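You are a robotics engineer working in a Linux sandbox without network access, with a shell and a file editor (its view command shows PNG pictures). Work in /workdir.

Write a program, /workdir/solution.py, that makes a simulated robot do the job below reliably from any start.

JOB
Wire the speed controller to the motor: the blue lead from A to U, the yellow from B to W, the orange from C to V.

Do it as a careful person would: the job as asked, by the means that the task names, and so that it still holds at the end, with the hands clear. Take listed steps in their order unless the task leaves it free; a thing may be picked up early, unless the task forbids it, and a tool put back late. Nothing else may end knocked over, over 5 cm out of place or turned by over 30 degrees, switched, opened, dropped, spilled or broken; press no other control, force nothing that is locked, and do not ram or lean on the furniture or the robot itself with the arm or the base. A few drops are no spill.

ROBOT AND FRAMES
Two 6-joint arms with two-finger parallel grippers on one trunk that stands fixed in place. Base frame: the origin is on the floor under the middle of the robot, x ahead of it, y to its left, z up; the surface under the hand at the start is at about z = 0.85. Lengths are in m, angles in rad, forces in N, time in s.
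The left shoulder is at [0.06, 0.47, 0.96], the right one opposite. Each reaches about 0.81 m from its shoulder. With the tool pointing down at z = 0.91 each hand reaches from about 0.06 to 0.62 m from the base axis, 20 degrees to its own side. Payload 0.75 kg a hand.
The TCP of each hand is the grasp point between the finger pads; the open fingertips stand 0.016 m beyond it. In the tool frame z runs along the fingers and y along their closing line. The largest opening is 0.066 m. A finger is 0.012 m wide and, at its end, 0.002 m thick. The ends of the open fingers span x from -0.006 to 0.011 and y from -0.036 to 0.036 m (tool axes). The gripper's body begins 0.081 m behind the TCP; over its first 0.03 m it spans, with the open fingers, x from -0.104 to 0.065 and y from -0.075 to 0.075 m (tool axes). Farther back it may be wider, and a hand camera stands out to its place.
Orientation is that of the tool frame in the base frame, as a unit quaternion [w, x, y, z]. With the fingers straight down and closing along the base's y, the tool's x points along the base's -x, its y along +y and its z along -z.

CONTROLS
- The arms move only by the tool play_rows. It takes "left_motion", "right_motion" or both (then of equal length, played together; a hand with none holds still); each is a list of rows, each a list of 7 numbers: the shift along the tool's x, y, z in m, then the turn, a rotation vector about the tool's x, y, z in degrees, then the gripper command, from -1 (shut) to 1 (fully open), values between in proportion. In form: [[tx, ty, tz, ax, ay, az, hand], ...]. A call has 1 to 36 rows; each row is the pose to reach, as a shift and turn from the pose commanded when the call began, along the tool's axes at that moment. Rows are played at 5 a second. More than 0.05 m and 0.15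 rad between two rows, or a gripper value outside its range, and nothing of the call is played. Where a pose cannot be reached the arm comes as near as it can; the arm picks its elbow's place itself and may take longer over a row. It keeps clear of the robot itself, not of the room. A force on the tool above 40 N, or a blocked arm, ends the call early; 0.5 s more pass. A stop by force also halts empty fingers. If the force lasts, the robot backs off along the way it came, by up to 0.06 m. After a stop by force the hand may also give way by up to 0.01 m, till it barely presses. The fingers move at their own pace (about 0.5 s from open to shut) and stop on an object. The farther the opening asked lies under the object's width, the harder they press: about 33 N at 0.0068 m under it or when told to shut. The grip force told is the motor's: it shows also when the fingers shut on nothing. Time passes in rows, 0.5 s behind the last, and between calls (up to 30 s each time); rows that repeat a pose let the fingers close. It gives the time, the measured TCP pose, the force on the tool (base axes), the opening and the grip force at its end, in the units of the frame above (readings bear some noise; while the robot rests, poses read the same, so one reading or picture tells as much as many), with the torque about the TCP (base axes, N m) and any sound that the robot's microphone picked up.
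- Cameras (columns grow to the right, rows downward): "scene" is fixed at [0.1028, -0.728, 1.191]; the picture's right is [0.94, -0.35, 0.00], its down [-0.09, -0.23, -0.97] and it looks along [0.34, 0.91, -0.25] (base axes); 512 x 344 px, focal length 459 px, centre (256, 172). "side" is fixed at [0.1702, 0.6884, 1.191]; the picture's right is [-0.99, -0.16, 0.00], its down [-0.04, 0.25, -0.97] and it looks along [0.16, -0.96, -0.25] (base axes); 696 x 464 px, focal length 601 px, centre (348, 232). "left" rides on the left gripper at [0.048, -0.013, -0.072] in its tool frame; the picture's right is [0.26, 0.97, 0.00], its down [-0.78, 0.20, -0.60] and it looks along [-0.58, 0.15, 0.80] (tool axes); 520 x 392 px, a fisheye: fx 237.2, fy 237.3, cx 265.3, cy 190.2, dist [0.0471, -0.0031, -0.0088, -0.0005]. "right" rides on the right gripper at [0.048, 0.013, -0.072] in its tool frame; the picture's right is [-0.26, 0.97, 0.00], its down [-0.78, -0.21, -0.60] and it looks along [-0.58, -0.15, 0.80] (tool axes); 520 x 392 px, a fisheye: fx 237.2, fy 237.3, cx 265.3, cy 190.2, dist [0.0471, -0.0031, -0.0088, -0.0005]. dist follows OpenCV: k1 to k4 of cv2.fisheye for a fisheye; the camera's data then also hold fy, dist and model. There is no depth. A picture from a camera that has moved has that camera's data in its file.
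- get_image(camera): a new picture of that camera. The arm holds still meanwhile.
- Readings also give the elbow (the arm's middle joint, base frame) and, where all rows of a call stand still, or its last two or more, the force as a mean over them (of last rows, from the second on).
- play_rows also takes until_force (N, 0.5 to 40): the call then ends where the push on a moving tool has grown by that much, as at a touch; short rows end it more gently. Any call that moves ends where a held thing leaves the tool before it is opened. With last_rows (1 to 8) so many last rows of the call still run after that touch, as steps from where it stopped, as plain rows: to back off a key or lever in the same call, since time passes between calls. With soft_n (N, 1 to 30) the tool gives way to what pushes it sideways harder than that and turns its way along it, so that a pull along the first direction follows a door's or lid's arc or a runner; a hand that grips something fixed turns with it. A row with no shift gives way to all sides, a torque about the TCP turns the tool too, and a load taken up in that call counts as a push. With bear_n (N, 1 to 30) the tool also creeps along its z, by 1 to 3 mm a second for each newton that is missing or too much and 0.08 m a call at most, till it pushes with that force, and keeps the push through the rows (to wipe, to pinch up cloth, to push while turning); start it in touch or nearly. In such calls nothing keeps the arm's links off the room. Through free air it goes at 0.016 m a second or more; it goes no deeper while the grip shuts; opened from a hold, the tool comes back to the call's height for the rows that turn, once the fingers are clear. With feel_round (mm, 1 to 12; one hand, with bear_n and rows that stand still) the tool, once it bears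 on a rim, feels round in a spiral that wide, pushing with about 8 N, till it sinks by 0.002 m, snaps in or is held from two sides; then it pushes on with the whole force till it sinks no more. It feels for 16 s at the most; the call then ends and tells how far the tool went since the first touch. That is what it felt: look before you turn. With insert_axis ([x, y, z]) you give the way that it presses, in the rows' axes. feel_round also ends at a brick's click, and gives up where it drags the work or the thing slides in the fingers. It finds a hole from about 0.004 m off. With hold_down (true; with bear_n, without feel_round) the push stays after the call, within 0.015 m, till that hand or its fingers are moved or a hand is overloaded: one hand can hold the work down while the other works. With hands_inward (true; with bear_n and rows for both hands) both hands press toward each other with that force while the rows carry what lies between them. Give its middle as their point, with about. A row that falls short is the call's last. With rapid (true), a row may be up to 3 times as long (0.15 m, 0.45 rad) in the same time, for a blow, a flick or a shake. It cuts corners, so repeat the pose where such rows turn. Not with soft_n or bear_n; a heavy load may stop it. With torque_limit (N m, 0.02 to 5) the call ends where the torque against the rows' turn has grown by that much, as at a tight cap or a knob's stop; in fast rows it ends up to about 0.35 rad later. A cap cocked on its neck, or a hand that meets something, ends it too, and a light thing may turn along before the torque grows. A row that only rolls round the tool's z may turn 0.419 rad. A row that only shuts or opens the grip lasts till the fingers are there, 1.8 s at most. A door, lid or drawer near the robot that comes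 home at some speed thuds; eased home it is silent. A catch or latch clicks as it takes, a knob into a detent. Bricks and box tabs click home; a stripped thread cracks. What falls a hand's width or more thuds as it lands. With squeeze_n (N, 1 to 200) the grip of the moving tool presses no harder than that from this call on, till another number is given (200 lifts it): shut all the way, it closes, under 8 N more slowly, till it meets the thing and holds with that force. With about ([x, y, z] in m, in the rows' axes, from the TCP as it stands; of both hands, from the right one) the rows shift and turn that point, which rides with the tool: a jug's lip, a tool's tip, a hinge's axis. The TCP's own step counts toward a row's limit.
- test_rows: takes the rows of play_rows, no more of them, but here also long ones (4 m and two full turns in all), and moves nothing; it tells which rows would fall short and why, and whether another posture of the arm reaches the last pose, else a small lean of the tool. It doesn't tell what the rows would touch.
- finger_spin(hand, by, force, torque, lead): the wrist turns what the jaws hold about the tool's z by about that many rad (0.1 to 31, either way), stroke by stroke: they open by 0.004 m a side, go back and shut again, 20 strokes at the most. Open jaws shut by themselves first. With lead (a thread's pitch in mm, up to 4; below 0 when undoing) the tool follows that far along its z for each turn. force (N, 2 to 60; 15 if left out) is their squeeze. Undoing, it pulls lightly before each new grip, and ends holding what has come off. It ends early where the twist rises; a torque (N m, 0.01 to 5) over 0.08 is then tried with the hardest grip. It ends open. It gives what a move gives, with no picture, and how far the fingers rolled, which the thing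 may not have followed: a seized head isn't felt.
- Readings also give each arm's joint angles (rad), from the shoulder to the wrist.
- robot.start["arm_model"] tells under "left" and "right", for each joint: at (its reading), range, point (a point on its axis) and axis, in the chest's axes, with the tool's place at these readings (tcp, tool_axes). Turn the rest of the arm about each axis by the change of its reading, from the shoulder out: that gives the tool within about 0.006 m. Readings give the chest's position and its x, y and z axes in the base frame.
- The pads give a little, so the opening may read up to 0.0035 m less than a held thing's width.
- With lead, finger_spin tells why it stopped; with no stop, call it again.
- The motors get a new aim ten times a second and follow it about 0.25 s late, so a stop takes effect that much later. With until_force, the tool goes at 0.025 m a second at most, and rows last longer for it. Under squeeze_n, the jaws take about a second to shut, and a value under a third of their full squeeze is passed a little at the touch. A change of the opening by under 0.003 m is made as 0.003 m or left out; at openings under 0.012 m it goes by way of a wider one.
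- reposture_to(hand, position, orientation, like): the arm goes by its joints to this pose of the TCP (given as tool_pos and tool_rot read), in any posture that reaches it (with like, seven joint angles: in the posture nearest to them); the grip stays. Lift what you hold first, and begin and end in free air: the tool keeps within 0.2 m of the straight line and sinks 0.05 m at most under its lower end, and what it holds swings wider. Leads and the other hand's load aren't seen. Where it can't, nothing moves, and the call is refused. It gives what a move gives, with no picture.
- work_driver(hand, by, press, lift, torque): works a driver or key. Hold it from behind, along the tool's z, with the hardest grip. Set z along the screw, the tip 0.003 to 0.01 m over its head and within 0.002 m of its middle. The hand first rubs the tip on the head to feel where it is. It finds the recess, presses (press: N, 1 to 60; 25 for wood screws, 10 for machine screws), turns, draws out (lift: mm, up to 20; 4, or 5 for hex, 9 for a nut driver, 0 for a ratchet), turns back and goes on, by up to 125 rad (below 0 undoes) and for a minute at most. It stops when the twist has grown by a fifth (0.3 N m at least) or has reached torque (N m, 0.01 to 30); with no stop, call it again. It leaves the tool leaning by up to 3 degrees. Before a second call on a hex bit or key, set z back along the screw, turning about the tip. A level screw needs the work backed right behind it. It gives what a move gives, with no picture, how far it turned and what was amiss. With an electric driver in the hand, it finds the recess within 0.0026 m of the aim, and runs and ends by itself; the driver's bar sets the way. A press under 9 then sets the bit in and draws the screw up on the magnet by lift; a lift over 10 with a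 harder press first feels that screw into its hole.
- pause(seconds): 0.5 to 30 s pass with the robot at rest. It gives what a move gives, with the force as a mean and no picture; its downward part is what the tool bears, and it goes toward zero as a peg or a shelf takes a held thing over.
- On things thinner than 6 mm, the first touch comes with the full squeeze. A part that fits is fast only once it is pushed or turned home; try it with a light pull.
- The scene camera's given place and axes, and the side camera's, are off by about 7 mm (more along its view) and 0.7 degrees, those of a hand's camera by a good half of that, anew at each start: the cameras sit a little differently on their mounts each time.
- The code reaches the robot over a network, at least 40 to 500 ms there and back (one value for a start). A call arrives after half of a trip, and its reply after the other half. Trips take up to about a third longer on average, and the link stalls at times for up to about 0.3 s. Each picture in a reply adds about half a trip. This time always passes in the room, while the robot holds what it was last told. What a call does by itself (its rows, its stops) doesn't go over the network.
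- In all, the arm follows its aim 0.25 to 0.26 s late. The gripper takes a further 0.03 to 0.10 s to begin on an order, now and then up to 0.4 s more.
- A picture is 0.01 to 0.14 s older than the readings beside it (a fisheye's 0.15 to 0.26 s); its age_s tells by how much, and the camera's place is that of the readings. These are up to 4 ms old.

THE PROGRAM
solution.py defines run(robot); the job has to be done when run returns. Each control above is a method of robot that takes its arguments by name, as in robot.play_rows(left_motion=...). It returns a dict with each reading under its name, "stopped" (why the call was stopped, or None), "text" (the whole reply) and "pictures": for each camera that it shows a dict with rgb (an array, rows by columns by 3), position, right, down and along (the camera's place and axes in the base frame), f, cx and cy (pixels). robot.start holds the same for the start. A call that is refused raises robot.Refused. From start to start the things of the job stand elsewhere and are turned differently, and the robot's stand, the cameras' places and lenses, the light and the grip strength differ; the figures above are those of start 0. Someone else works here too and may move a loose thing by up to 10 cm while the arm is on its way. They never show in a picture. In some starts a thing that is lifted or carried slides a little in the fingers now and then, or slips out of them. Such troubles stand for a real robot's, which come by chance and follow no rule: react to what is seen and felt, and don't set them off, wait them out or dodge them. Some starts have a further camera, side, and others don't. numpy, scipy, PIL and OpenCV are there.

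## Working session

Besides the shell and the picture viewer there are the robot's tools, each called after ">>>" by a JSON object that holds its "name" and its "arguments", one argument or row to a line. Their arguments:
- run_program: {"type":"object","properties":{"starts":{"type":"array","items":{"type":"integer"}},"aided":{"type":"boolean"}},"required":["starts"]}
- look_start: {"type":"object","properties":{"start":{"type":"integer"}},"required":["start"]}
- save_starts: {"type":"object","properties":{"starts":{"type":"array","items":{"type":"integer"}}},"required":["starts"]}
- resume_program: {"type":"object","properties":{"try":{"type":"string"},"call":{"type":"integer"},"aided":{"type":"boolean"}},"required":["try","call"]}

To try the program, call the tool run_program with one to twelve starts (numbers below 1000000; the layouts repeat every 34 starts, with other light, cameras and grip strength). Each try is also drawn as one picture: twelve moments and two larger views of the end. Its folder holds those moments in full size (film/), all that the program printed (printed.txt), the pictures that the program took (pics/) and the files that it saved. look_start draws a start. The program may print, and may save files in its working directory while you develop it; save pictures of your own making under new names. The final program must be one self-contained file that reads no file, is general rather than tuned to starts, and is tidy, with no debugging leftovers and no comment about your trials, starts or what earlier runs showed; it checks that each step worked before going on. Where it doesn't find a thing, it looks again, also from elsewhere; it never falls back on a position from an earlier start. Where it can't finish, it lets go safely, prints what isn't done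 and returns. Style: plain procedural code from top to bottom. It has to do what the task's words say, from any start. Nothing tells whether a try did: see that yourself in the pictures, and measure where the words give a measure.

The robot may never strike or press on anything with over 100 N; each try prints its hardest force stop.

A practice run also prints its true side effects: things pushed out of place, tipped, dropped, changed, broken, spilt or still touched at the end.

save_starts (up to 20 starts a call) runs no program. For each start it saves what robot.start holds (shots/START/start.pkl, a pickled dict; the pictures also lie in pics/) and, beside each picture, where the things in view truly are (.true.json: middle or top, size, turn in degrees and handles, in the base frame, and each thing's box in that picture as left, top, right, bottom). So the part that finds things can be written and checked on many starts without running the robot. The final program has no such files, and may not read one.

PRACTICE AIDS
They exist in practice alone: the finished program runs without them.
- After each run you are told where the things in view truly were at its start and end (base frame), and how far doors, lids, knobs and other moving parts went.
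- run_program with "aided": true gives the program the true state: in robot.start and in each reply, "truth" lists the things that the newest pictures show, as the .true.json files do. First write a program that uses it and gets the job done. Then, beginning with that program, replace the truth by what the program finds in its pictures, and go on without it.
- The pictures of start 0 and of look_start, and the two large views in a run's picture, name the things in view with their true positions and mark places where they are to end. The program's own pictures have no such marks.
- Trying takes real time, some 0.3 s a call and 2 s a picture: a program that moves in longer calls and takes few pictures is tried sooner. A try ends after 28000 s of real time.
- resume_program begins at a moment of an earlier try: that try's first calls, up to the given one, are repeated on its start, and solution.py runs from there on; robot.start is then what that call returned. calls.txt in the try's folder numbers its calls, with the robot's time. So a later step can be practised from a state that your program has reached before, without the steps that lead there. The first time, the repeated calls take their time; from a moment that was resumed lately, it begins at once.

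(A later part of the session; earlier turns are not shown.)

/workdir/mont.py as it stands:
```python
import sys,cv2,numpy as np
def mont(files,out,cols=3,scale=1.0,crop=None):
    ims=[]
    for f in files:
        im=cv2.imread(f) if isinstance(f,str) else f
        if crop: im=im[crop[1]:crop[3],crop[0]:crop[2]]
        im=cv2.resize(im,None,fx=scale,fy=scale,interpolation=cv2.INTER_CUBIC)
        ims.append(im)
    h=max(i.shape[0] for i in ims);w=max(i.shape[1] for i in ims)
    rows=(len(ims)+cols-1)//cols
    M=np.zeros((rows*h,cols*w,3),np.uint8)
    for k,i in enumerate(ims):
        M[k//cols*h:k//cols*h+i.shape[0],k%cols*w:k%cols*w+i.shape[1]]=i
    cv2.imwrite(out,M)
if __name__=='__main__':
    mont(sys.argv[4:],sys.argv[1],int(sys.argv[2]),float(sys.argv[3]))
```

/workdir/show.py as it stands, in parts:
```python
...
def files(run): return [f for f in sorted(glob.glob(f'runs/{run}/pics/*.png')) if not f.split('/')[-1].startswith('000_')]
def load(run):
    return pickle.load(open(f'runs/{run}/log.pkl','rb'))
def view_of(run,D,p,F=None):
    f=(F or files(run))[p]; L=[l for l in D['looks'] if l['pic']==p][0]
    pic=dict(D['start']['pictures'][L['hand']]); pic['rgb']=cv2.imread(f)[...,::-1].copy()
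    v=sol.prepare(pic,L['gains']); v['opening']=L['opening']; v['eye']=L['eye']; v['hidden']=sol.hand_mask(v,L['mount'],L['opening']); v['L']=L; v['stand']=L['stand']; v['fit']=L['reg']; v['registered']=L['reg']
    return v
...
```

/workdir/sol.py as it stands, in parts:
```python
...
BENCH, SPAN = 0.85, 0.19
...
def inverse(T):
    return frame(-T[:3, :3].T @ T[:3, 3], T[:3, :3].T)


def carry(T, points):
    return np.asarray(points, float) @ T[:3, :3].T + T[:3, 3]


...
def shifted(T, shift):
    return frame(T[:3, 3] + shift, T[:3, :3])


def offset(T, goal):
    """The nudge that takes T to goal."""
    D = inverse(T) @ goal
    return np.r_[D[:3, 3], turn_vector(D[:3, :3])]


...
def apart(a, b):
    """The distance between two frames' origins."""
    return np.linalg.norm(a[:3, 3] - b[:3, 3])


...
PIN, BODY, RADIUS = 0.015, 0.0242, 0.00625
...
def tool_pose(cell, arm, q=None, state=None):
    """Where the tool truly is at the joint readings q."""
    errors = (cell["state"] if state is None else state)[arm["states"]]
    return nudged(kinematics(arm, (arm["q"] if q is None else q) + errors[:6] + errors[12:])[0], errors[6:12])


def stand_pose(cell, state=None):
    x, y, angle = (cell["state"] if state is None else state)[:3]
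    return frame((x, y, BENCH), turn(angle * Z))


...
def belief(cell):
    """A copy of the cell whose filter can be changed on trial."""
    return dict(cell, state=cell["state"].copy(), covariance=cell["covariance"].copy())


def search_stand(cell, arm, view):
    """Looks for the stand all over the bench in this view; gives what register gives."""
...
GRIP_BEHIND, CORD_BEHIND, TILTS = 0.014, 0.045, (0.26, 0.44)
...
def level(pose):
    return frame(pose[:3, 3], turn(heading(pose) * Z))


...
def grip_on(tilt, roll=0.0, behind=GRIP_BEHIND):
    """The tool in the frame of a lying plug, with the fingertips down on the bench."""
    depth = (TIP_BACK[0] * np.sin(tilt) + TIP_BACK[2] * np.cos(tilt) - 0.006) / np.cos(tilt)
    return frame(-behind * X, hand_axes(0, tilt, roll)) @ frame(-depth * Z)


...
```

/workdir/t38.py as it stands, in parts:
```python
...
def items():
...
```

View /workdir/v/a.png

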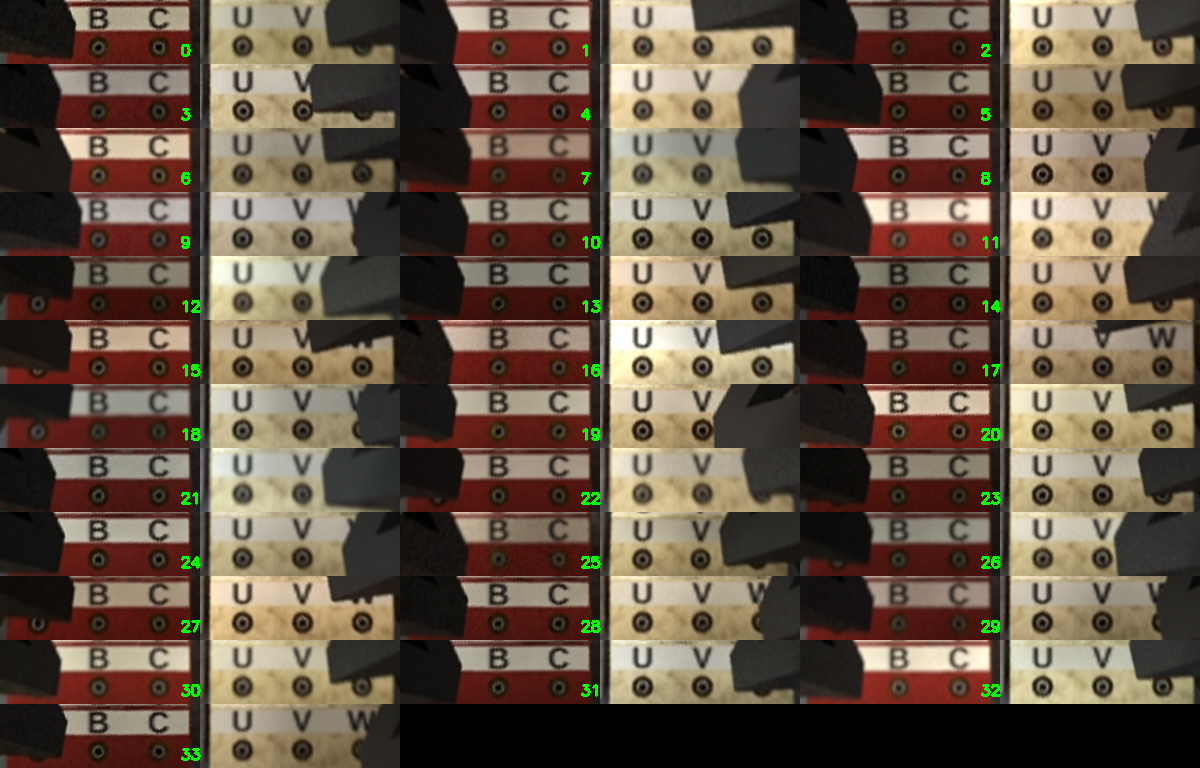

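```bash
cd /workdir && cat t49.py; python3 t49.py 025_start8 60 65 0.26 0; python3 t49.py 025_start8 68 72 0.26 0
```

```text
"""straddle rounds: t49.py RUN p0 p1 tilt roll"""
import pickle,sys,numpy as np
from sol import *
np.set_printoptions(precision=1,suppress=True,linewidth=200)
D=pickle.load(open(f'runs/{sys.argv[1]}/log.pkl','rb')); g=grip_on(float(sys.argv[4]),float(sys.argv[5]))
for L in D['looks']:
    if int(sys.argv[2])<=L['pic']<=int(sys.argv[3]) and L['by']=='straddle' and L['fits']:
        tool=L['eye']@inverse(L['mount']); col,p,sh=L['fits'][-1]
        th=min(carry(tool,finger_points(TIP_BACK,s,L['opening']))[2] for s in (-1,1))-BENCH
        m=offset(level(p),tool@inverse(g)); S=inverse(L['stand'])@p
        print(L['pic'],'plug',S[:3,3]*1000,'%.0fd'%np.degrees(heading(S)),'sh %.2f'%sh,'miss',m[:3]*1000,np.degrees(m[3:]),'tip %.1f'%(th*1000),np.array(D['calls'][L['call']-2][2][L['hand']+'_force']),'reg %.2f'%L['reg'],L['possible'])
60 plug [-125.9   -2.5    8.9] -41d sh 1.00 miss [-13.   -4.   71.1] [-0.5  0.6  0.2] tip 74.0 [-2.4 -9.3 -2.2] reg 0.92 36
61 plug [-124.9   -1.     9.4] -42d sh 1.00 miss [-9.1 -0.6 15.9] [0.4 0.1 0.1] tip 19.3 [-0.4  0.8  1.5] reg 1.00 30
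62 plug [-124.2   -1.2    8.7] -42d sh 0.98 miss [ 0.7 -0.5 -3. ] [-0.2 -0.3  0.6] tip -0.5 [-1.  -1.1  9.7] reg 1.00 21
63 plug [-123.5   -2.     7.8] -42d sh 0.98 miss [-0.7 -0.7 -2.3] [ 0.1 -0.2  0.4] tip -0.6 [-1.   0.6 11.5] reg 1.00 21
64 plug [-123.8   -1.4    8.1] -42d sh 0.98 miss [-0.4 -0.6 -2.7] [ 0.2 -0.   0.3] tip -0.6 [-0.2  4.8 13.2] reg 1.00 21
65 plug [-123.8   -1.4    8.3] -42d sh 0.98 miss [-1.  -1.5 -3.1] [0.2 0.3 0.4] tip -0.7 [-1.   3.8 11.7] reg 1.00 21
68 plug [-125.7   -2.1    8.3] -41d sh 1.00 miss [-10.6  -3.   74.7] [-0.1  0.5 -0.3] tip 77.2 [-4.1 -9.8 -1.8] reg 0.89 38
69 plug [-124.7   -1.     8.8] -42d sh 1.00 miss [-9.8 -1.2 18.4] [0.3 0.3 0.3] tip 21.3 [0.2 1.6 1.3] reg 1.00 30
70 plug [-124.4   -0.9    8.5] -42d sh 1.00 miss [ 1.5  1.  -3.1] [ 0.5 -0.   0.1] tip -0.6 [-0.3  2.5  9.5] reg 1.00 21
```

```bash
cd /workdir && cat >> t49.py <<'E'
        if th<0.006:
            mid=carry(p,-GRIP_BEHIND*X); ray=mid-L['eye'][:3,3]; p2=shifted(p,ray/ray[2]*(BENCH+th+RADIUS-mid[2]))
            print('      ray',ray*1000,'mid z %.1f'%((mid[2]-BENCH)*1000),'pitch %.1f'%np.degrees(np.arcsin(p[2,0])),'miss',offset(level(p2),tool@inverse(g))[:3]*1000,[(t['centre'],t['tilt']) for t in L['truth'] if t['name']==col+' plug' and np.linalg.norm(t['centre']-mid)<0.03])
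E
python3 t49.py 025_start8 60 70 0.26 0; python3 show.py 025_start8 62 65 70 71 -f -c 4 -s 0.8
```

```text
60 plug [-125.9   -2.5    8.9] -41d sh 1.00 miss [-13.   -4.   71.1] [-0.5  0.6  0.2] tip 74.0 [-2.4 -9.3 -2.2] reg 0.92 36
61 plug [-124.9   -1.     9.4] -42d sh 1.00 miss [-9.1 -0.6 15.9] [0.4 0.1 0.1] tip 19.3 [-0.4  0.8  1.5] reg 1.00 30
62 plug [-124.2   -1.2    8.7] -42d sh 0.98 miss [ 0.7 -0.5 -3. ] [-0.2 -0.3  0.6] tip -0.5 [-1.  -1.1  9.7] reg 1.00 21
      ray [ 37.9 -52.9 -71.2] mid z 9.5 pitch -3.4 miss [-2.6  0.2  0.8] [([0.313, 0.013, 0.856], 90)]
63 plug [-123.5   -2.     7.8] -42d sh 0.98 miss [-0.7 -0.7 -2.3] [ 0.1 -0.2  0.4] tip -0.6 [-1.   0.6 11.5] reg 1.00 21
      ray [ 39.  -53.4 -72. ] mid z 8.8 pitch -4.2 miss [-3.5 -0.2  0.9] [([0.313, 0.013, 0.856], 90)]
64 plug [-123.8   -1.4    8.1] -42d sh 0.98 miss [-0.4 -0.6 -2.7] [ 0.2 -0.   0.3] tip -0.6 [-0.2  4.8 13.2] reg 1.00 21
      ray [ 38.7 -53.1 -71.9] mid z 9.1 pitch -3.9 miss [-3.5  0.   0.8] [([0.313, 0.013, 0.856], 90)]
65 plug [-123.8   -1.4    8.3] -42d sh 0.98 miss [-1.  -1.5 -3.1] [0.2 0.3 0.4] tip -0.7 [-1.   3.8 11.7] reg 1.00 21
      ray [ 39.7 -52.1 -72.2] mid z 9.1 pitch -3.4 miss [-4.2 -0.9  0.5] [([0.313, 0.013, 0.856], 90)]
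68 plug [-125.7   -2.1    8.3] -41d sh 1.00 miss [-10.6  -3.   74.7] [-0.1  0.5 -0.3] tip 77.2 [-4.1 -9.8 -1.8] reg 0.89 38
69 plug [-124.7   -1.     8.8] -42d sh 1.00 miss [-9.8 -1.2 18.4] [0.3 0.3 0.3] tip 21.3 [0.2 1.6 1.3] reg 1.00 30
70 plug [-124.4   -0.9    8.5] -42d sh 1.00 miss [ 1.5  1.  -3.1] [ 0.5 -0.   0.1] tip -0.6 [-0.3  2.5  9.5] reg 1.00 21
      ray [ 36.1 -52.9 -71.6] mid z 9.5 pitch -3.8 miss [-1.9  1.8  0.8] [([0.313, 0.013, 0.856], 90)]
```

View /workdir/v/a.png

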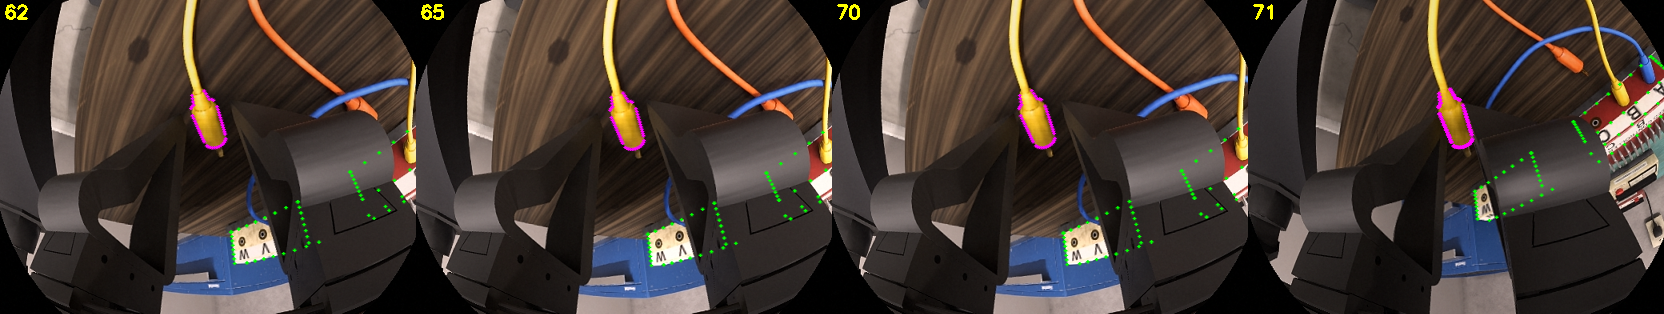

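```bash
cd /workdir && cat > t53.py <<'E'
import pickle,glob,sys,numpy as np
from sol import *
np.set_printoptions(precision=1,suppress=True,linewidth=200)
P=[];cnt={}
for d in sorted(sum([glob.glob('runs/'+p+'*') for p in sys.argv[1:]],[])):
    D=pickle.load(open(d+'/log.pkl','rb')); N={n['call']:n for n in D['notes']}
    seq=[]
    for L in D['looks']+[dict(by='')]:
        if L['by']=='straddle':
            tool=L['eye']@inverse(L['mount']); n=N.get(L['call']-1)
            if n is None: continue
            seq.append((L['pic'],L['hand'][0],offset(n['tool'],tool)[:3]*1000))
        elif seq:
            r=seq[2:]; cnt[len(r)]=cnt.get(len(r),0)+1
            if len(r)>2: print(d[5:],r[0][:2],*[x[2] for x in r])
            P+=[(a[2],b[2]) for a,b in zip(r,r[1:])]
            seq=[]
P=np.array(P); print(cnt,len(P))
for k in range(2): print(k,P[:,0,k].std(),P[:,1,k].std(),np.corrcoef(P[:,0,k],P[:,1,k])[0,1],np.polyfit(P[:,0,k],P[:,1,k],1))
E
python3 t53.py 022 023 024 025
```

```text
022_start1 (17, 'r') [0. 0. 0.] [0. 0. 0.] [0. 0. 0.]
022_start11 (79, 'r') [ 0.5 -0.4  0.1] [ 0.3 -0.3 -0.3] [ 0.4 -0.1 -0.2] [ 0.2  0.1 -0.1]
022_start11 (87, 'r') [ 0.3 -0.1  0.2] [ 0.2 -0.3 -0. ] [ 0.1  0.2 -0.2]
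022_start13 (60, 'r') [ 0.2 -0.5  0.4] [-0.   0.  -0.2] [ 0.2 -0.4  0.2] [-0.2 -0.2 -0.1]
022_start13 (79, 'r') [ 0.1 -0.3 -0.1] [ 0.3 -0.3  0.1] [ 0.2 -0.1  0.1] [-0.1 -0.2 -0. ]
022_start4 (57, 'r') [-0.2 -0.1 -0.3] [ 0.2  0.  -0. ] [ 0.2  0.2 -0.1] [-0.1 -0.1 -0.1]
022_start6 (59, 'r') [ 0.2 -0.5  0.1] [ 0.1 -0.1 -0.1] [ 0.1 -0.6  0.4]
022_start6 (73, 'r') [ 0.6 -0.5 -0.2] [ 0.3  0.1 -0.3] [ 0.3 -0.6 -0.2]
022_start6 (108, 'r') [ 0.7 -0.7  0. ] [ 0.4 -0.2 -0.4] [ 0.3 -0.2 -0.2]
022_start8 (76, 'l') [ 2.1  0.4 -0.4] [ 1.3 -0.2 -0.4] [ 2.2  0.4 -0.5] [ 3.2  0.5 -0.8]
022_start9 (104, 'r') [ 0.1 -0.6 -0. ] [ 0.1 -0.2  0.2] [-0.1 -0.4 -0.1]
023_start15 (69, 'r') [-0.8 -0.8  0.6] [-0.3 -0.   0.1] [ 0.3  0.3 -0.2] [ 1.1  0.4 -1.3]
023_start16 (64, 'r') [ 0.3 -0.1 -0.4] [ 0.1 -0.  -0.4] [ 0.  -0.1 -0.4] [ 0.2  0.1 -0.4]
023_start16 (113, 'r') [ 0.2 -0.1 -0.9] [-0.1 -0.1 -0.3] [ 0.2  0.  -0.3] [ 0.2 -0.1 -0.4]
023_start2 (75, 'r') [-0.2 -0.1  0. ] [-0.3 -0.1  0. ] [-0.1  0.   0.1] [0.2 0.2 0.1]
023_start23 (66, 'r') [-0.1 -0.2  0.3] [-0.1 -0.2  0.1] [-0.3 -0.2  0.1]
023_start23 (98, 'r') [-0.1 -0.5  0.1] [ 0.   0.1 -0. ] [-0.1 -0.5  0.1]
023_start25 (37, 'l') [ 0.5 -0.  -0.3] [ 0.6  1.  -1. ] [0.7 0.2 0.1]
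023_start25 (79, 'r') [-0.4 -0.1  0.1] [ 0.   0.3 -0.1] [-0.2 -0.3  0. ]
024_start18 (65, 'r') [ 0.5 -0.3 -0.5] [ 0.2 -0.3  0. ] [ 0.2  0.  -0.2]
024_start18 (95, 'r') [ 0.3 -0.2 -0. ] [0.1 0.  0. ] [0.3 0.1 0.2]
024_start19 (73, 'r') [-0.  -0.3  0.1] [ 0.2 -0.2  0.2] [ 0.1 -0.1  0. ]
024_start21 (60, 'r') [-0.2 -0.8 -0.2] [-0.   0.  -0.4] [ 0.1 -0.5 -0. ] [ 0.2 -0.1 -0.3]
024_start21 (68, 'r') [-0.3  0.2 -0.1] [-0.1 -0.1  0.1] [-0.4 -0.4  0. ]
024_start24 (74, 'l') [-0.   0.5  0.5] [ 0.3 -0.2  0. ] [-0.2  0.2 -0.3] [0.2 0.  0.3]
024_start26 (70, 'r') [-0.2 -0.2 -0.2] [ 0.1 -0.1 -0. ] [ 0.2 -0.3  0.1]
024_start26 (105, 'r') [ 0.2 -0.3  0.2] [-0.3  0.1 -0.1] [ 0.1 -0.   0. ] [0. 0. 0.]
024_start30 (77, 'r') [ 0.9 -0.3 -0.2] [ 0.4 -0.4 -0.3] [ 0.3  0.1 -0.1]
025_start22 (17, 'r') [-0. -0.  0.] [ 0. -0.  0.] [ 0. -0. -0.]
025_start22 (53, 'r') [ 0.2 -0.1  0.2] [-0.3 -0.4 -0.1] [-0.3 -0.4  0.2]
025_start22 (83, 'r') [-0.4 -0.3  0. ] [-0.   0.1 -0. ] [-0.2 -0.2  0.1]
025_start31 (65, 'r') [ 0.  -0.2  0.2] [ 0.1 -0.3  0. ] [ 0.2  0.2 -0.1] [-0.3 -0.1 -0.1]
025_start32 (29, 'l') [ 0.5  0.4 -0.3] [ 0.3  0.3 -0.3] [-0.1  0.1  0.3] [ 0.2  0.2 -0.4]
025_start32 (62, 'r') [ 0. -0.  0.] [0. 0. 0.] [-0.  0. -0.]
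025_start8 (62, 'r') [0.1 0.1 0.3] [ 0.1 -0.2  0.2] [ 0.2 -0.1 -0. ] [0.1 0.  0. ]
{1: 112, 3: 20, 2: 183, 4: 15, 0: 2} 268
0 0.3647902164032534 0.32132424378268637 0.6171688336135598 [0.5 0. ]
1 0.2918513817424491 0.23154757204155427 0.26200796406220833 [ 0.2 -0. ]
```

```bash
cd /workdir && cat > t54.py <<'E'
import pickle,sys,numpy as np
from sol import *
np.set_printoptions(precision=1,suppress=True,linewidth=200)
D=pickle.load(open(f'runs/{sys.argv[1]}/log.pkl','rb')); g=grip_on(float(sys.argv[4]),float(sys.argv[5]))
Ls=[L for L in D['looks'] if int(sys.argv[2])<=L['pic']<=int(sys.argv[3])]
p=level(Ls[-1]['fits'][-1][1]); arm=[a for a in D['cells'][0][3]['arms'] if a['hand']==Ls[0]['hand']][0]
cell=dict(state=Ls[-1]['state'])
for n in D['notes']:
    if Ls[0]['call']<=n['call']<=Ls[-1]['call'] and n['hand']==arm['hand']:
        f=lambda q:offset(p,tool_pose(cell,arm,q)@inverse(g))[:3]*1000
        print(n['call'],'at',f(n['q']),'aim',f(n['aim']),'q-aim',(n['q']-n['aim'])*1000,'q',n['q']*57.3,len(D['calls'][n['call']-1][1][arm['hand']+'_motion']),np.array(D['calls'][n['call']-1][2][arm['hand']+'_force']))
print(n['lags']*1000)
E
python3 t54.py 025_start8 61 65 0.26 0;python3 t54.py 025_start31 64 68 0.26 0;python3 t54.py 024_start21 59 63 0.26 0
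```

```text
191 at [ 0.1 -0.7 -2.9] aim [-0.2  2.  -1.1] q-aim [ 1.2  7.4 -6.8  0.2 17.5 -7.4] q [ 68.9  50.4  49.1 -16.7  86.8 109.6] 7 [-1.  -1.1  9.7]
193 at [ 0.  -0.8  1.8] aim [-1.2  4.8 23.1] q-aim [ 1.6 32.1 13.6 -0.  -2.3  4.4] q [ 68.9  50.4  48.2 -16.7  87.8 109.4] 3 [-0.9 -1.8 -0.8]
194 at [-0.2 -0.8 -2.9] aim [ 2.6  1.6 -2.1] q-aim [ 7.   3.6 -3.1 -1.4 10.  -4. ] q [ 68.9  50.   49.9 -16.7  86.1 110. ] 7 [-1.   0.6 11.5]
196 at [2.2 1.3 5.4] aim [ 1.3  5.4 23. ] q-aim [ 1.2 33.3 -1.  -0.5  6.9  4.4] q [ 68.6  50.   48.1 -16.6  87.7 109.8] 3 [-1.3 -3.  -1.1]
197 at [-0.3 -0.5 -2.9] aim [ 5.1  1.7 -2.2] q-aim [ 10.3   7.1 -10.7   1.7  13.3  -5.3] q [ 68.9  49.9  49.9 -16.5  85.9 109.8] 7 [-0.2  4.8 13.2]
199 at [5.1 2.  3.8] aim [ 3.5  6.4 23.2] q-aim [-0.9 32.9  5.1  2.4  2.1  0.4] q [ 68.2  50.   48.5 -16.5  87.3 109.3] 3 [-1.2 -3.1 -1.3]
200 at [-1.  -1.5 -3.1] aim [ 7.4  1.7 -2.2] q-aim [13.9  4.  -5.5  7.4  8.7 -1.2] q [ 68.9  49.4  50.8 -16.2  85.3 109.6] 7 [-1.   3.8 11.7]
[[-1.9  2.6  3.5 -4.9 -7.5 -4.1]
 [ 3.2 28.4 22.5  1.8  3.3  4.7]]
203 at [ 0.2  1.7 -3.5] aim [ 1.2  2.7 -1.4] q-aim [ 1.5  3.7  0.   2.4  2.3 -2.4] q [ 70.6  45.4  57.4 -11.9  80.3 102.7] 7 [0.  1.7 7.6]
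205 at [-0.   1.1 -1.5] aim [-0.6  7.  20.7] q-aim [ 0.5 30.4 19.7  2.2 -9.9  3.5] q [ 70.5  45.3  57.1 -11.7  80.8 102.5] 3 [ 0.1 -1.8 -2.3]
206 at [-4.9 -1.2 -3.5] aim [ 5.9  0.7 -2.8] q-aim [18.2  2.4 -3.3  5.9  4.9 -1.3] q [ 71.1  44.6  58.7 -11.7  79.5 102.8] 7 [-3.   1.5 11.4]
208 at [ 5.3 -0.8 -0.8] aim [ 3.3  5.3 20.7] q-aim [-2.2 30.9 16.6  3.1 -5.   3.4] q [ 69.9  44.6  58.3 -11.4  80.3 102.6] 3 [-0.4 -1.9 -2.9]
209 at [ 8.8 -1.2 -3.6] aim [13.   1.4 -2.7] q-aim [ 7.   4.5 -5.7  5.2 14.6 -4.5] q [ 69.7  44.4  59.2 -11.8  79.5 101.9] 6 [-1.6  1.1 10.5]
211 at [10.6 -2.4 -2.3] aim [11.1  4.5 20.5] q-aim [ 4.4 31.2 21.9 -2.  -8.7  6.4] q [ 69.5  44.4  59.  -11.8  80.1 101.9] 3 [ 0.  -1.8 -1.7]
212 at [ 8.1 -0.7 -3.7] aim [ 9.7  1.3 -3.2] q-aim [ 4.5  0.2  2.3 -1.6  5.9 -0.8] q [ 69.9  44.6  58.9 -12.1  79.6 102.9] 8 [-0.5  1.9 12.9]
[[-2.2  4.8  1.3 -5.5 -3.8 -0.5]
 [ 2.3 26.4 17.9  1.8  4.9  1.9]]
185 at [-6.   1.4 -6.5] aim [-6.2  3.  -2.6] q-aim [-0.   9.1 -3.7  0.7  7.6 -1.5] q [ 66.8  48.7  52.1 -16.5  81.9  93.8] 7 [-0.4 -1.3  5.2]
187 at [-7.4 -0.1 -3.1] aim [-7.9  5.5 17.6] q-aim [ 0.5 29.7 14.1  0.7 -3.   2.4] q [ 66.8  48.7  51.3 -16.1  83.1  93.4] 3 [-1.5 -2.4 -2. ]
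188 at [-12.8  -1.4  -6.6] aim [-2.   1.2 -5.3] q-aim [18.4  4.4 -4.5  5.1 12.6 -7.9] q [ 67.4  47.9  53.5 -16.2  81.2  93.8] 7 [-2.3  0.6 10.5]
190 at [-4.1 -2.9 -3.9] aim [-4.4  3.2 17.4] q-aim [ 0.8 29.6 16.5  0.7 -4.   4.3] q [ 66.4  47.9  52.9 -15.8  82.3  93.5] 3 [-0.8 -1.3 -2.1]
191 at [ 0.8 -0.6 -6.5] aim [ 5.5  1.9 -5.4] q-aim [ 8.8  2.6 -1.3  1.3 11.7 -6.2] q [ 66.1  47.7  54.  -16.5  80.7  92.6] 6 [-1.2  1.9 11.1]
193 at [ 3.5 -2.1 -3.2] aim [ 4.   3.7 17.6] q-aim [ 2.3 29.5 15.1 -0.2 -4.   4.4] q [ 65.7  47.6  53.3 -16.1  81.9  92.3] 3 [-1.1 -1.2 -2. ]
194 at [12.1  0.1 -5.4] aim [12.6  1.6 -4.7] q-aim [ 1.7  0.   2.6 -1.   4.4 -5.8] q [ 64.9  47.9  53.3 -16.5  81.2  94.4] 7 [-0.9  0.   6.7]
[[-3.6  7.9 -3.6 -2.3 -2.4 -5.1]
 [ 1.1 27.  12.8  4.   9.  -1.3]]
```

```bash
cd /workdir && cat > t55.py <<'E'
"""things that moved while both hands were high"""
import pickle,glob,sys,numpy as np
from sol import *
np.set_printoptions(precision=3,suppress=True,linewidth=200)
for d in sorted(sum([glob.glob('runs/'+p+'*') for p in sys.argv[1:]],[])):
    try: D=pickle.load(open(d+'/log.pkl','rb'))
    except OSError: continue
    C=D['calls']; last={}
    low=[('left_tool_pos' in c[2] and min(c[2]['left_tool_pos'][2],c[2]['right_tool_pos'][2])<0.905) or ('left_grip_width' in c[2] and any(0.002<c[2][h+'_grip_width']<0.0125 for h in ('left','right'))) for c in C]
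    for i,c in enumerate(C):
        for t in c[2].get('truth') or []:
            n=t['name']
            if n.endswith('plug') or n=='cover screw': continue
            p=np.array(t['centre'])
            if n in last:
                j,p0=last[n]; dist=np.linalg.norm(p-p0)
                if dist>0.008 and (not any(low[max(j-1,0):i+1]) or not n.endswith('lead')): print(d[5:],n,j,i,p0,p,round(dist,3))
            last[n]=(i,p)
E
python3 t55.py 017 018 019 020 021 022 023 024 025 | head -40
```

```text
018_start0 spare battery pack 244 244 [ 0.77  -0.188  0.864] [ 0.77  -0.227  0.864] 0.039
018_start0 spare battery pack 244 245 [ 0.77  -0.227  0.864] [ 0.77  -0.188  0.864] 0.039
018_start0 spare battery pack 245 245 [ 0.77  -0.188  0.864] [ 0.77  -0.227  0.864] 0.039
018_start0 spare battery pack 245 261 [ 0.77  -0.227  0.864] [ 0.77  -0.188  0.864] 0.039
019_start15 spare battery pack 324 324 [ 0.77  -0.037  0.864] [ 0.77  -0.076  0.864] 0.039
019_start15 spare battery pack 324 325 [ 0.77  -0.076  0.864] [ 0.77  -0.037  0.864] 0.039
019_start15 spare battery pack 325 325 [ 0.77  -0.037  0.864] [ 0.77  -0.076  0.864] 0.039
019_start15 spare battery pack 325 363 [ 0.77  -0.076  0.864] [ 0.77  -0.037  0.864] 0.039
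019_start15 motor test stand 422 423 [0.485 0.129 0.883] [0.493 0.128 0.883] 0.008
019_start15 spare battery pack 425 425 [ 0.77  -0.037  0.864] [ 0.77  -0.076  0.864] 0.039
019_start15 motor test stand 425 426 [0.498 0.128 0.883] [0.504 0.118 0.883] 0.012
019_start15 spare battery pack 425 426 [ 0.77  -0.076  0.864] [ 0.77  -0.037  0.864] 0.039
019_start15 spare battery pack 426 426 [ 0.77  -0.037  0.864] [ 0.77  -0.076  0.864] 0.039
019_start15 spare battery pack 426 427 [ 0.77  -0.076  0.864] [ 0.77  -0.037  0.864] 0.039
019_start15 spare battery pack 427 427 [ 0.77  -0.037  0.864] [ 0.77  -0.076  0.864] 0.039
019_start15 spare battery pack 427 428 [ 0.77  -0.076  0.864] [ 0.77  -0.037  0.864] 0.039
019_start15 spare battery pack 428 428 [ 0.77  -0.037  0.864] [ 0.77  -0.076  0.864] 0.039
019_start15 spare battery pack 428 429 [ 0.77  -0.076  0.864] [ 0.77  -0.037  0.864] 0.039
019_start15 spare battery pack 436 436 [ 0.77  -0.037  0.864] [ 0.77  -0.076  0.864] 0.039
019_start15 spare battery pack 437 437 [ 0.77  -0.076  0.864] [ 0.77  -0.037  0.864] 0.039
019_start15 spare battery pack 437 438 [ 0.77  -0.037  0.864] [ 0.77  -0.076  0.864] 0.039
019_start15 spare battery pack 438 438 [ 0.77  -0.076  0.864] [ 0.77  -0.037  0.864] 0.039
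019_start15 motor test stand 438 439 [0.505 0.118 0.883] [0.511 0.106 0.883] 0.013
019_start15 servo arm 438 439 [ 0.635 -0.03   0.899] [ 0.644 -0.029  0.899] 0.009
019_start15 spare battery pack 438 439 [ 0.77  -0.037  0.864] [ 0.77  -0.076  0.864] 0.039
019_start15 spare battery pack 439 439 [ 0.77  -0.076  0.864] [ 0.77  -0.037  0.864] 0.039
019_start15 motor test stand 439 440 [0.511 0.106 0.883] [0.516 0.095 0.883] 0.012
019_start15 spare battery pack 439 440 [ 0.77  -0.037  0.864] [ 0.77  -0.076  0.864] 0.039
019_start15 spare battery pack 440 440 [ 0.77  -0.076  0.864] [ 0.77  -0.037  0.864] 0.039
019_start15 spare battery pack 440 441 [ 0.77  -0.037  0.864] [ 0.77  -0.076  0.864] 0.039
019_start15 spare battery pack 441 441 [ 0.77  -0.076  0.864] [ 0.77  -0.037  0.864] 0.039
019_start15 spare battery pack 441 442 [ 0.77  -0.037  0.864] [ 0.77  -0.076  0.864] 0.039
019_start15 spare battery pack 442 442 [ 0.77  -0.076  0.864] [ 0.77  -0.037  0.864] 0.039
019_start15 spare battery pack 451 451 [ 0.77  -0.037  0.864] [ 0.77  -0.076  0.864] 0.039
019_start15 spare battery pack 452 452 [ 0.77  -0.076  0.864] [ 0.77  -0.037  0.864] 0.039
019_start15 spare battery pack 452 453 [ 0.77  -0.037  0.864] [ 0.77  -0.076  0.864] 0.039
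019_start15 spare battery pack 453 453 [ 0.77  -0.076  0.864] [ 0.77  -0.037  0.864] 0.039
019_start15 spare battery pack 453 454 [ 0.77  -0.037  0.864] [ 0.77  -0.076  0.864] 0.039
019_start15 spare battery pack 454 454 [ 0.77  -0.076  0.864] [ 0.77  -0.037  0.864] 0.039
019_start2 spare battery pack 50 50 [ 0.82  -0.087  0.864] [ 0.82  -0.126  0.864] 0.039Traceback (most recent call last):
  File "/workdir/t55.py", line 17, in <module>
    if dist>0.008 and (not any(low[max(j-1,0):i+1]) or not n.endswith('lead')): print(d[5:],n,j,i,p0,p,round(dist,3))
                                                                                ~~~~~^^^^^^^^^^^^^^^^^^^^^^^^^^^^^^^^
BrokenPipeError: [Errno 32] Broken pipe
```

```bash
cd /workdir && python3 t55.py 020 021 022 023 024 025 | grep -v "spare battery pack" | head -30
```

```text
020_start22 motor test stand 63 64 [0.436 0.075 0.883] [0.422 0.077 0.883] 0.014
020_start22 motor test stand 69 70 [0.419 0.078 0.883] [0.417 0.08  0.894] 0.011
020_start22 yellow lead 71 72 [0.365 0.143 0.932] [0.329 0.164 0.895] 0.056
020_start22 orange lead 71 72 [0.312 0.087 0.923] [0.27  0.105 0.867] 0.072
020_start22 blue lead 71 72 [0.344 0.117 0.953] [0.295 0.14  0.884] 0.088
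020_start22 motor test stand 71 72 [0.413 0.081 0.895] [0.381 0.089 0.889] 0.034
022_start11 motor test stand 206 207 [0.425 0.012 0.883] [0.42  0.017 0.887] 0.008
022_start11 motor test stand 207 208 [0.42  0.017 0.887] [0.411 0.021 0.883] 0.011
```

```bash
cd /workdir && sed -i "s/C=D\['calls'\]; last={}/C=[('start',{},D['start'])]+D['calls']; last={}/" t55.py && python3 t55.py 017 018 019 020 021 022 023 024 025 | grep -v "spare battery pack" | awk '{ if ($0 ~ / 0 [0-9]+ \[/ || $0 ~ /lead/) print }' | head -30
```

```text
020_start22 yellow lead 72 73 [0.365 0.143 0.932] [0.329 0.164 0.895] 0.056
020_start22 orange lead 72 73 [0.312 0.087 0.923] [0.27  0.105 0.867] 0.072
020_start22 blue lead 72 73 [0.344 0.117 0.953] [0.295 0.14  0.884] 0.088
```

```bash
cd /workdir && cat > t56.py <<'E'
"""would a wary look at the helper's pose jump falsely?"""
import sys,glob,copy,numpy as np
from sol import *
import show
np.set_printoptions(precision=1,suppress=True,linewidth=200)
fits=[]
for d in sorted(sum([glob.glob('runs/'+p+'*') for p in sys.argv[1:]],[])):
    run=d[5:]; D=show.load(run); F=show.files(run)
    for L in D['looks']:
        if L['by']!='press_stand': continue
        fits.append((L['reg'],L['possible']))
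        if L['reg']>=0.93: continue
        cell=copy.deepcopy(D['cells'][0][3]); cell['state'],cell['covariance'],cell['plugged']=L['state'].copy(),L['cov'].copy(),L['plugged']
        arm=[a for a in cell['arms'] if a['hand']==L['hand']][0]; arm['q']=L['q']; arm['opening']=L['opening']
        v=show.view_of(run,D,L['pic'],F); moved=belief(cell); fit=search_stand(moved,arm,v)
        j=apart(stand_pose(moved),stand_pose(cell))
        if L['reg']==0 or fit>L['reg']+0.06: print(run,L['pic'],L['hand'][0],'%.2f/%d -> %.2f jump %.0f'%(L['reg'],L['possible'],fit,j*1000),flush=True)
fits=np.array(fits); print(len(fits),np.percentile(fits[:,0],[0,5,25,50]),np.percentile(fits[:,1],[0,5,25,50]))
E
(python3 t56.py 023 025_start1 025_start2 025_start0 > /tmp/a.txt & python3 t56.py 024 025_start3 025_start8 025_start9 > /tmp/b.txt; wait); cat /tmp/a.txt /tmp/b.txt
```

```text
023_start14 50 r 0.00/77 -> 0.79 jump 191
023_start15 115 l 0.00/29 -> 0.00 jump 15
023_start23 103 l 0.00/35 -> 0.00 jump 134
025_start11 93 l 0.00/26 -> 0.00 jump 55
025_start22 58 l 0.00/18 -> 0.00 jump 51
025_start22 88 l 0.00/34 -> 0.00 jump 169
67 [0.  0.  0.8 0.9] [18.  34.3 43.  78. ]
024_start18 100 l 0.00/29 -> 0.00 jump 136
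024_start19 96 l 0.00/31 -> 0.00 jump 141
024_start24 97 l 0.00/34 -> 0.00 jump 73
024_start26 119 l 0.00/40 -> 0.00 jump 151
025_start31 83 l 0.00/31 -> 0.00 jump 56
78 [0.  0.  0.8 0.9] [29.  32.9 40.2 70.5]
```

```bash
cd /workdir && cat > t57.py <<'E'
import sys,glob,pickle,collections
n=collections.Counter()
for d in sorted(sum([glob.glob('runs/'+p+'*') for p in sys.argv[1:]],[])):
    D=pickle.load(open(d+'/log.pkl','rb')); k=0
    for L in D['looks']:
        k=k+1 if L['by']=='enter' else 0
        key=L['by']+(str(k%2) if k else ''); n[key]+=1
        if not L['reg']:
            n[key+' unreg']+=1
            if L['by'] in('enter','insert','shove','look_from'): print(d[5:],L['pic'],key,L['hand'][0],'%.2f/%d s%d'%(L['share'],L['possible'],L['surprise']))
print(sorted(n.items()))
E
python3 t57.py 022 023 024 025; python3 show.py 023_start14 49 50 51 -f -c 3 -s 1
```

```text
022_start4 96 enter1 l 0.44/41 s8
022_start4 98 enter1 l 0.43/44 s6
022_start4 99 enter0 l 0.45/38 s1
023_start2 62 enter1 l 0.42/36 s1
025_start11 108 enter0 l 0.43/44 s8
[('enter0', 235), ('enter0 unreg', 2), ('enter1', 239), ('enter1 unreg', 3), ('insert', 197), ('look_from', 872), ('pick', 268), ('pick unreg', 48), ('press_stand', 198), ('press_stand unreg', 16), ('push_home', 180), ('seat', 13), ('shove', 9), ('straddle', 1260), ('straddle unreg', 301)]
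```

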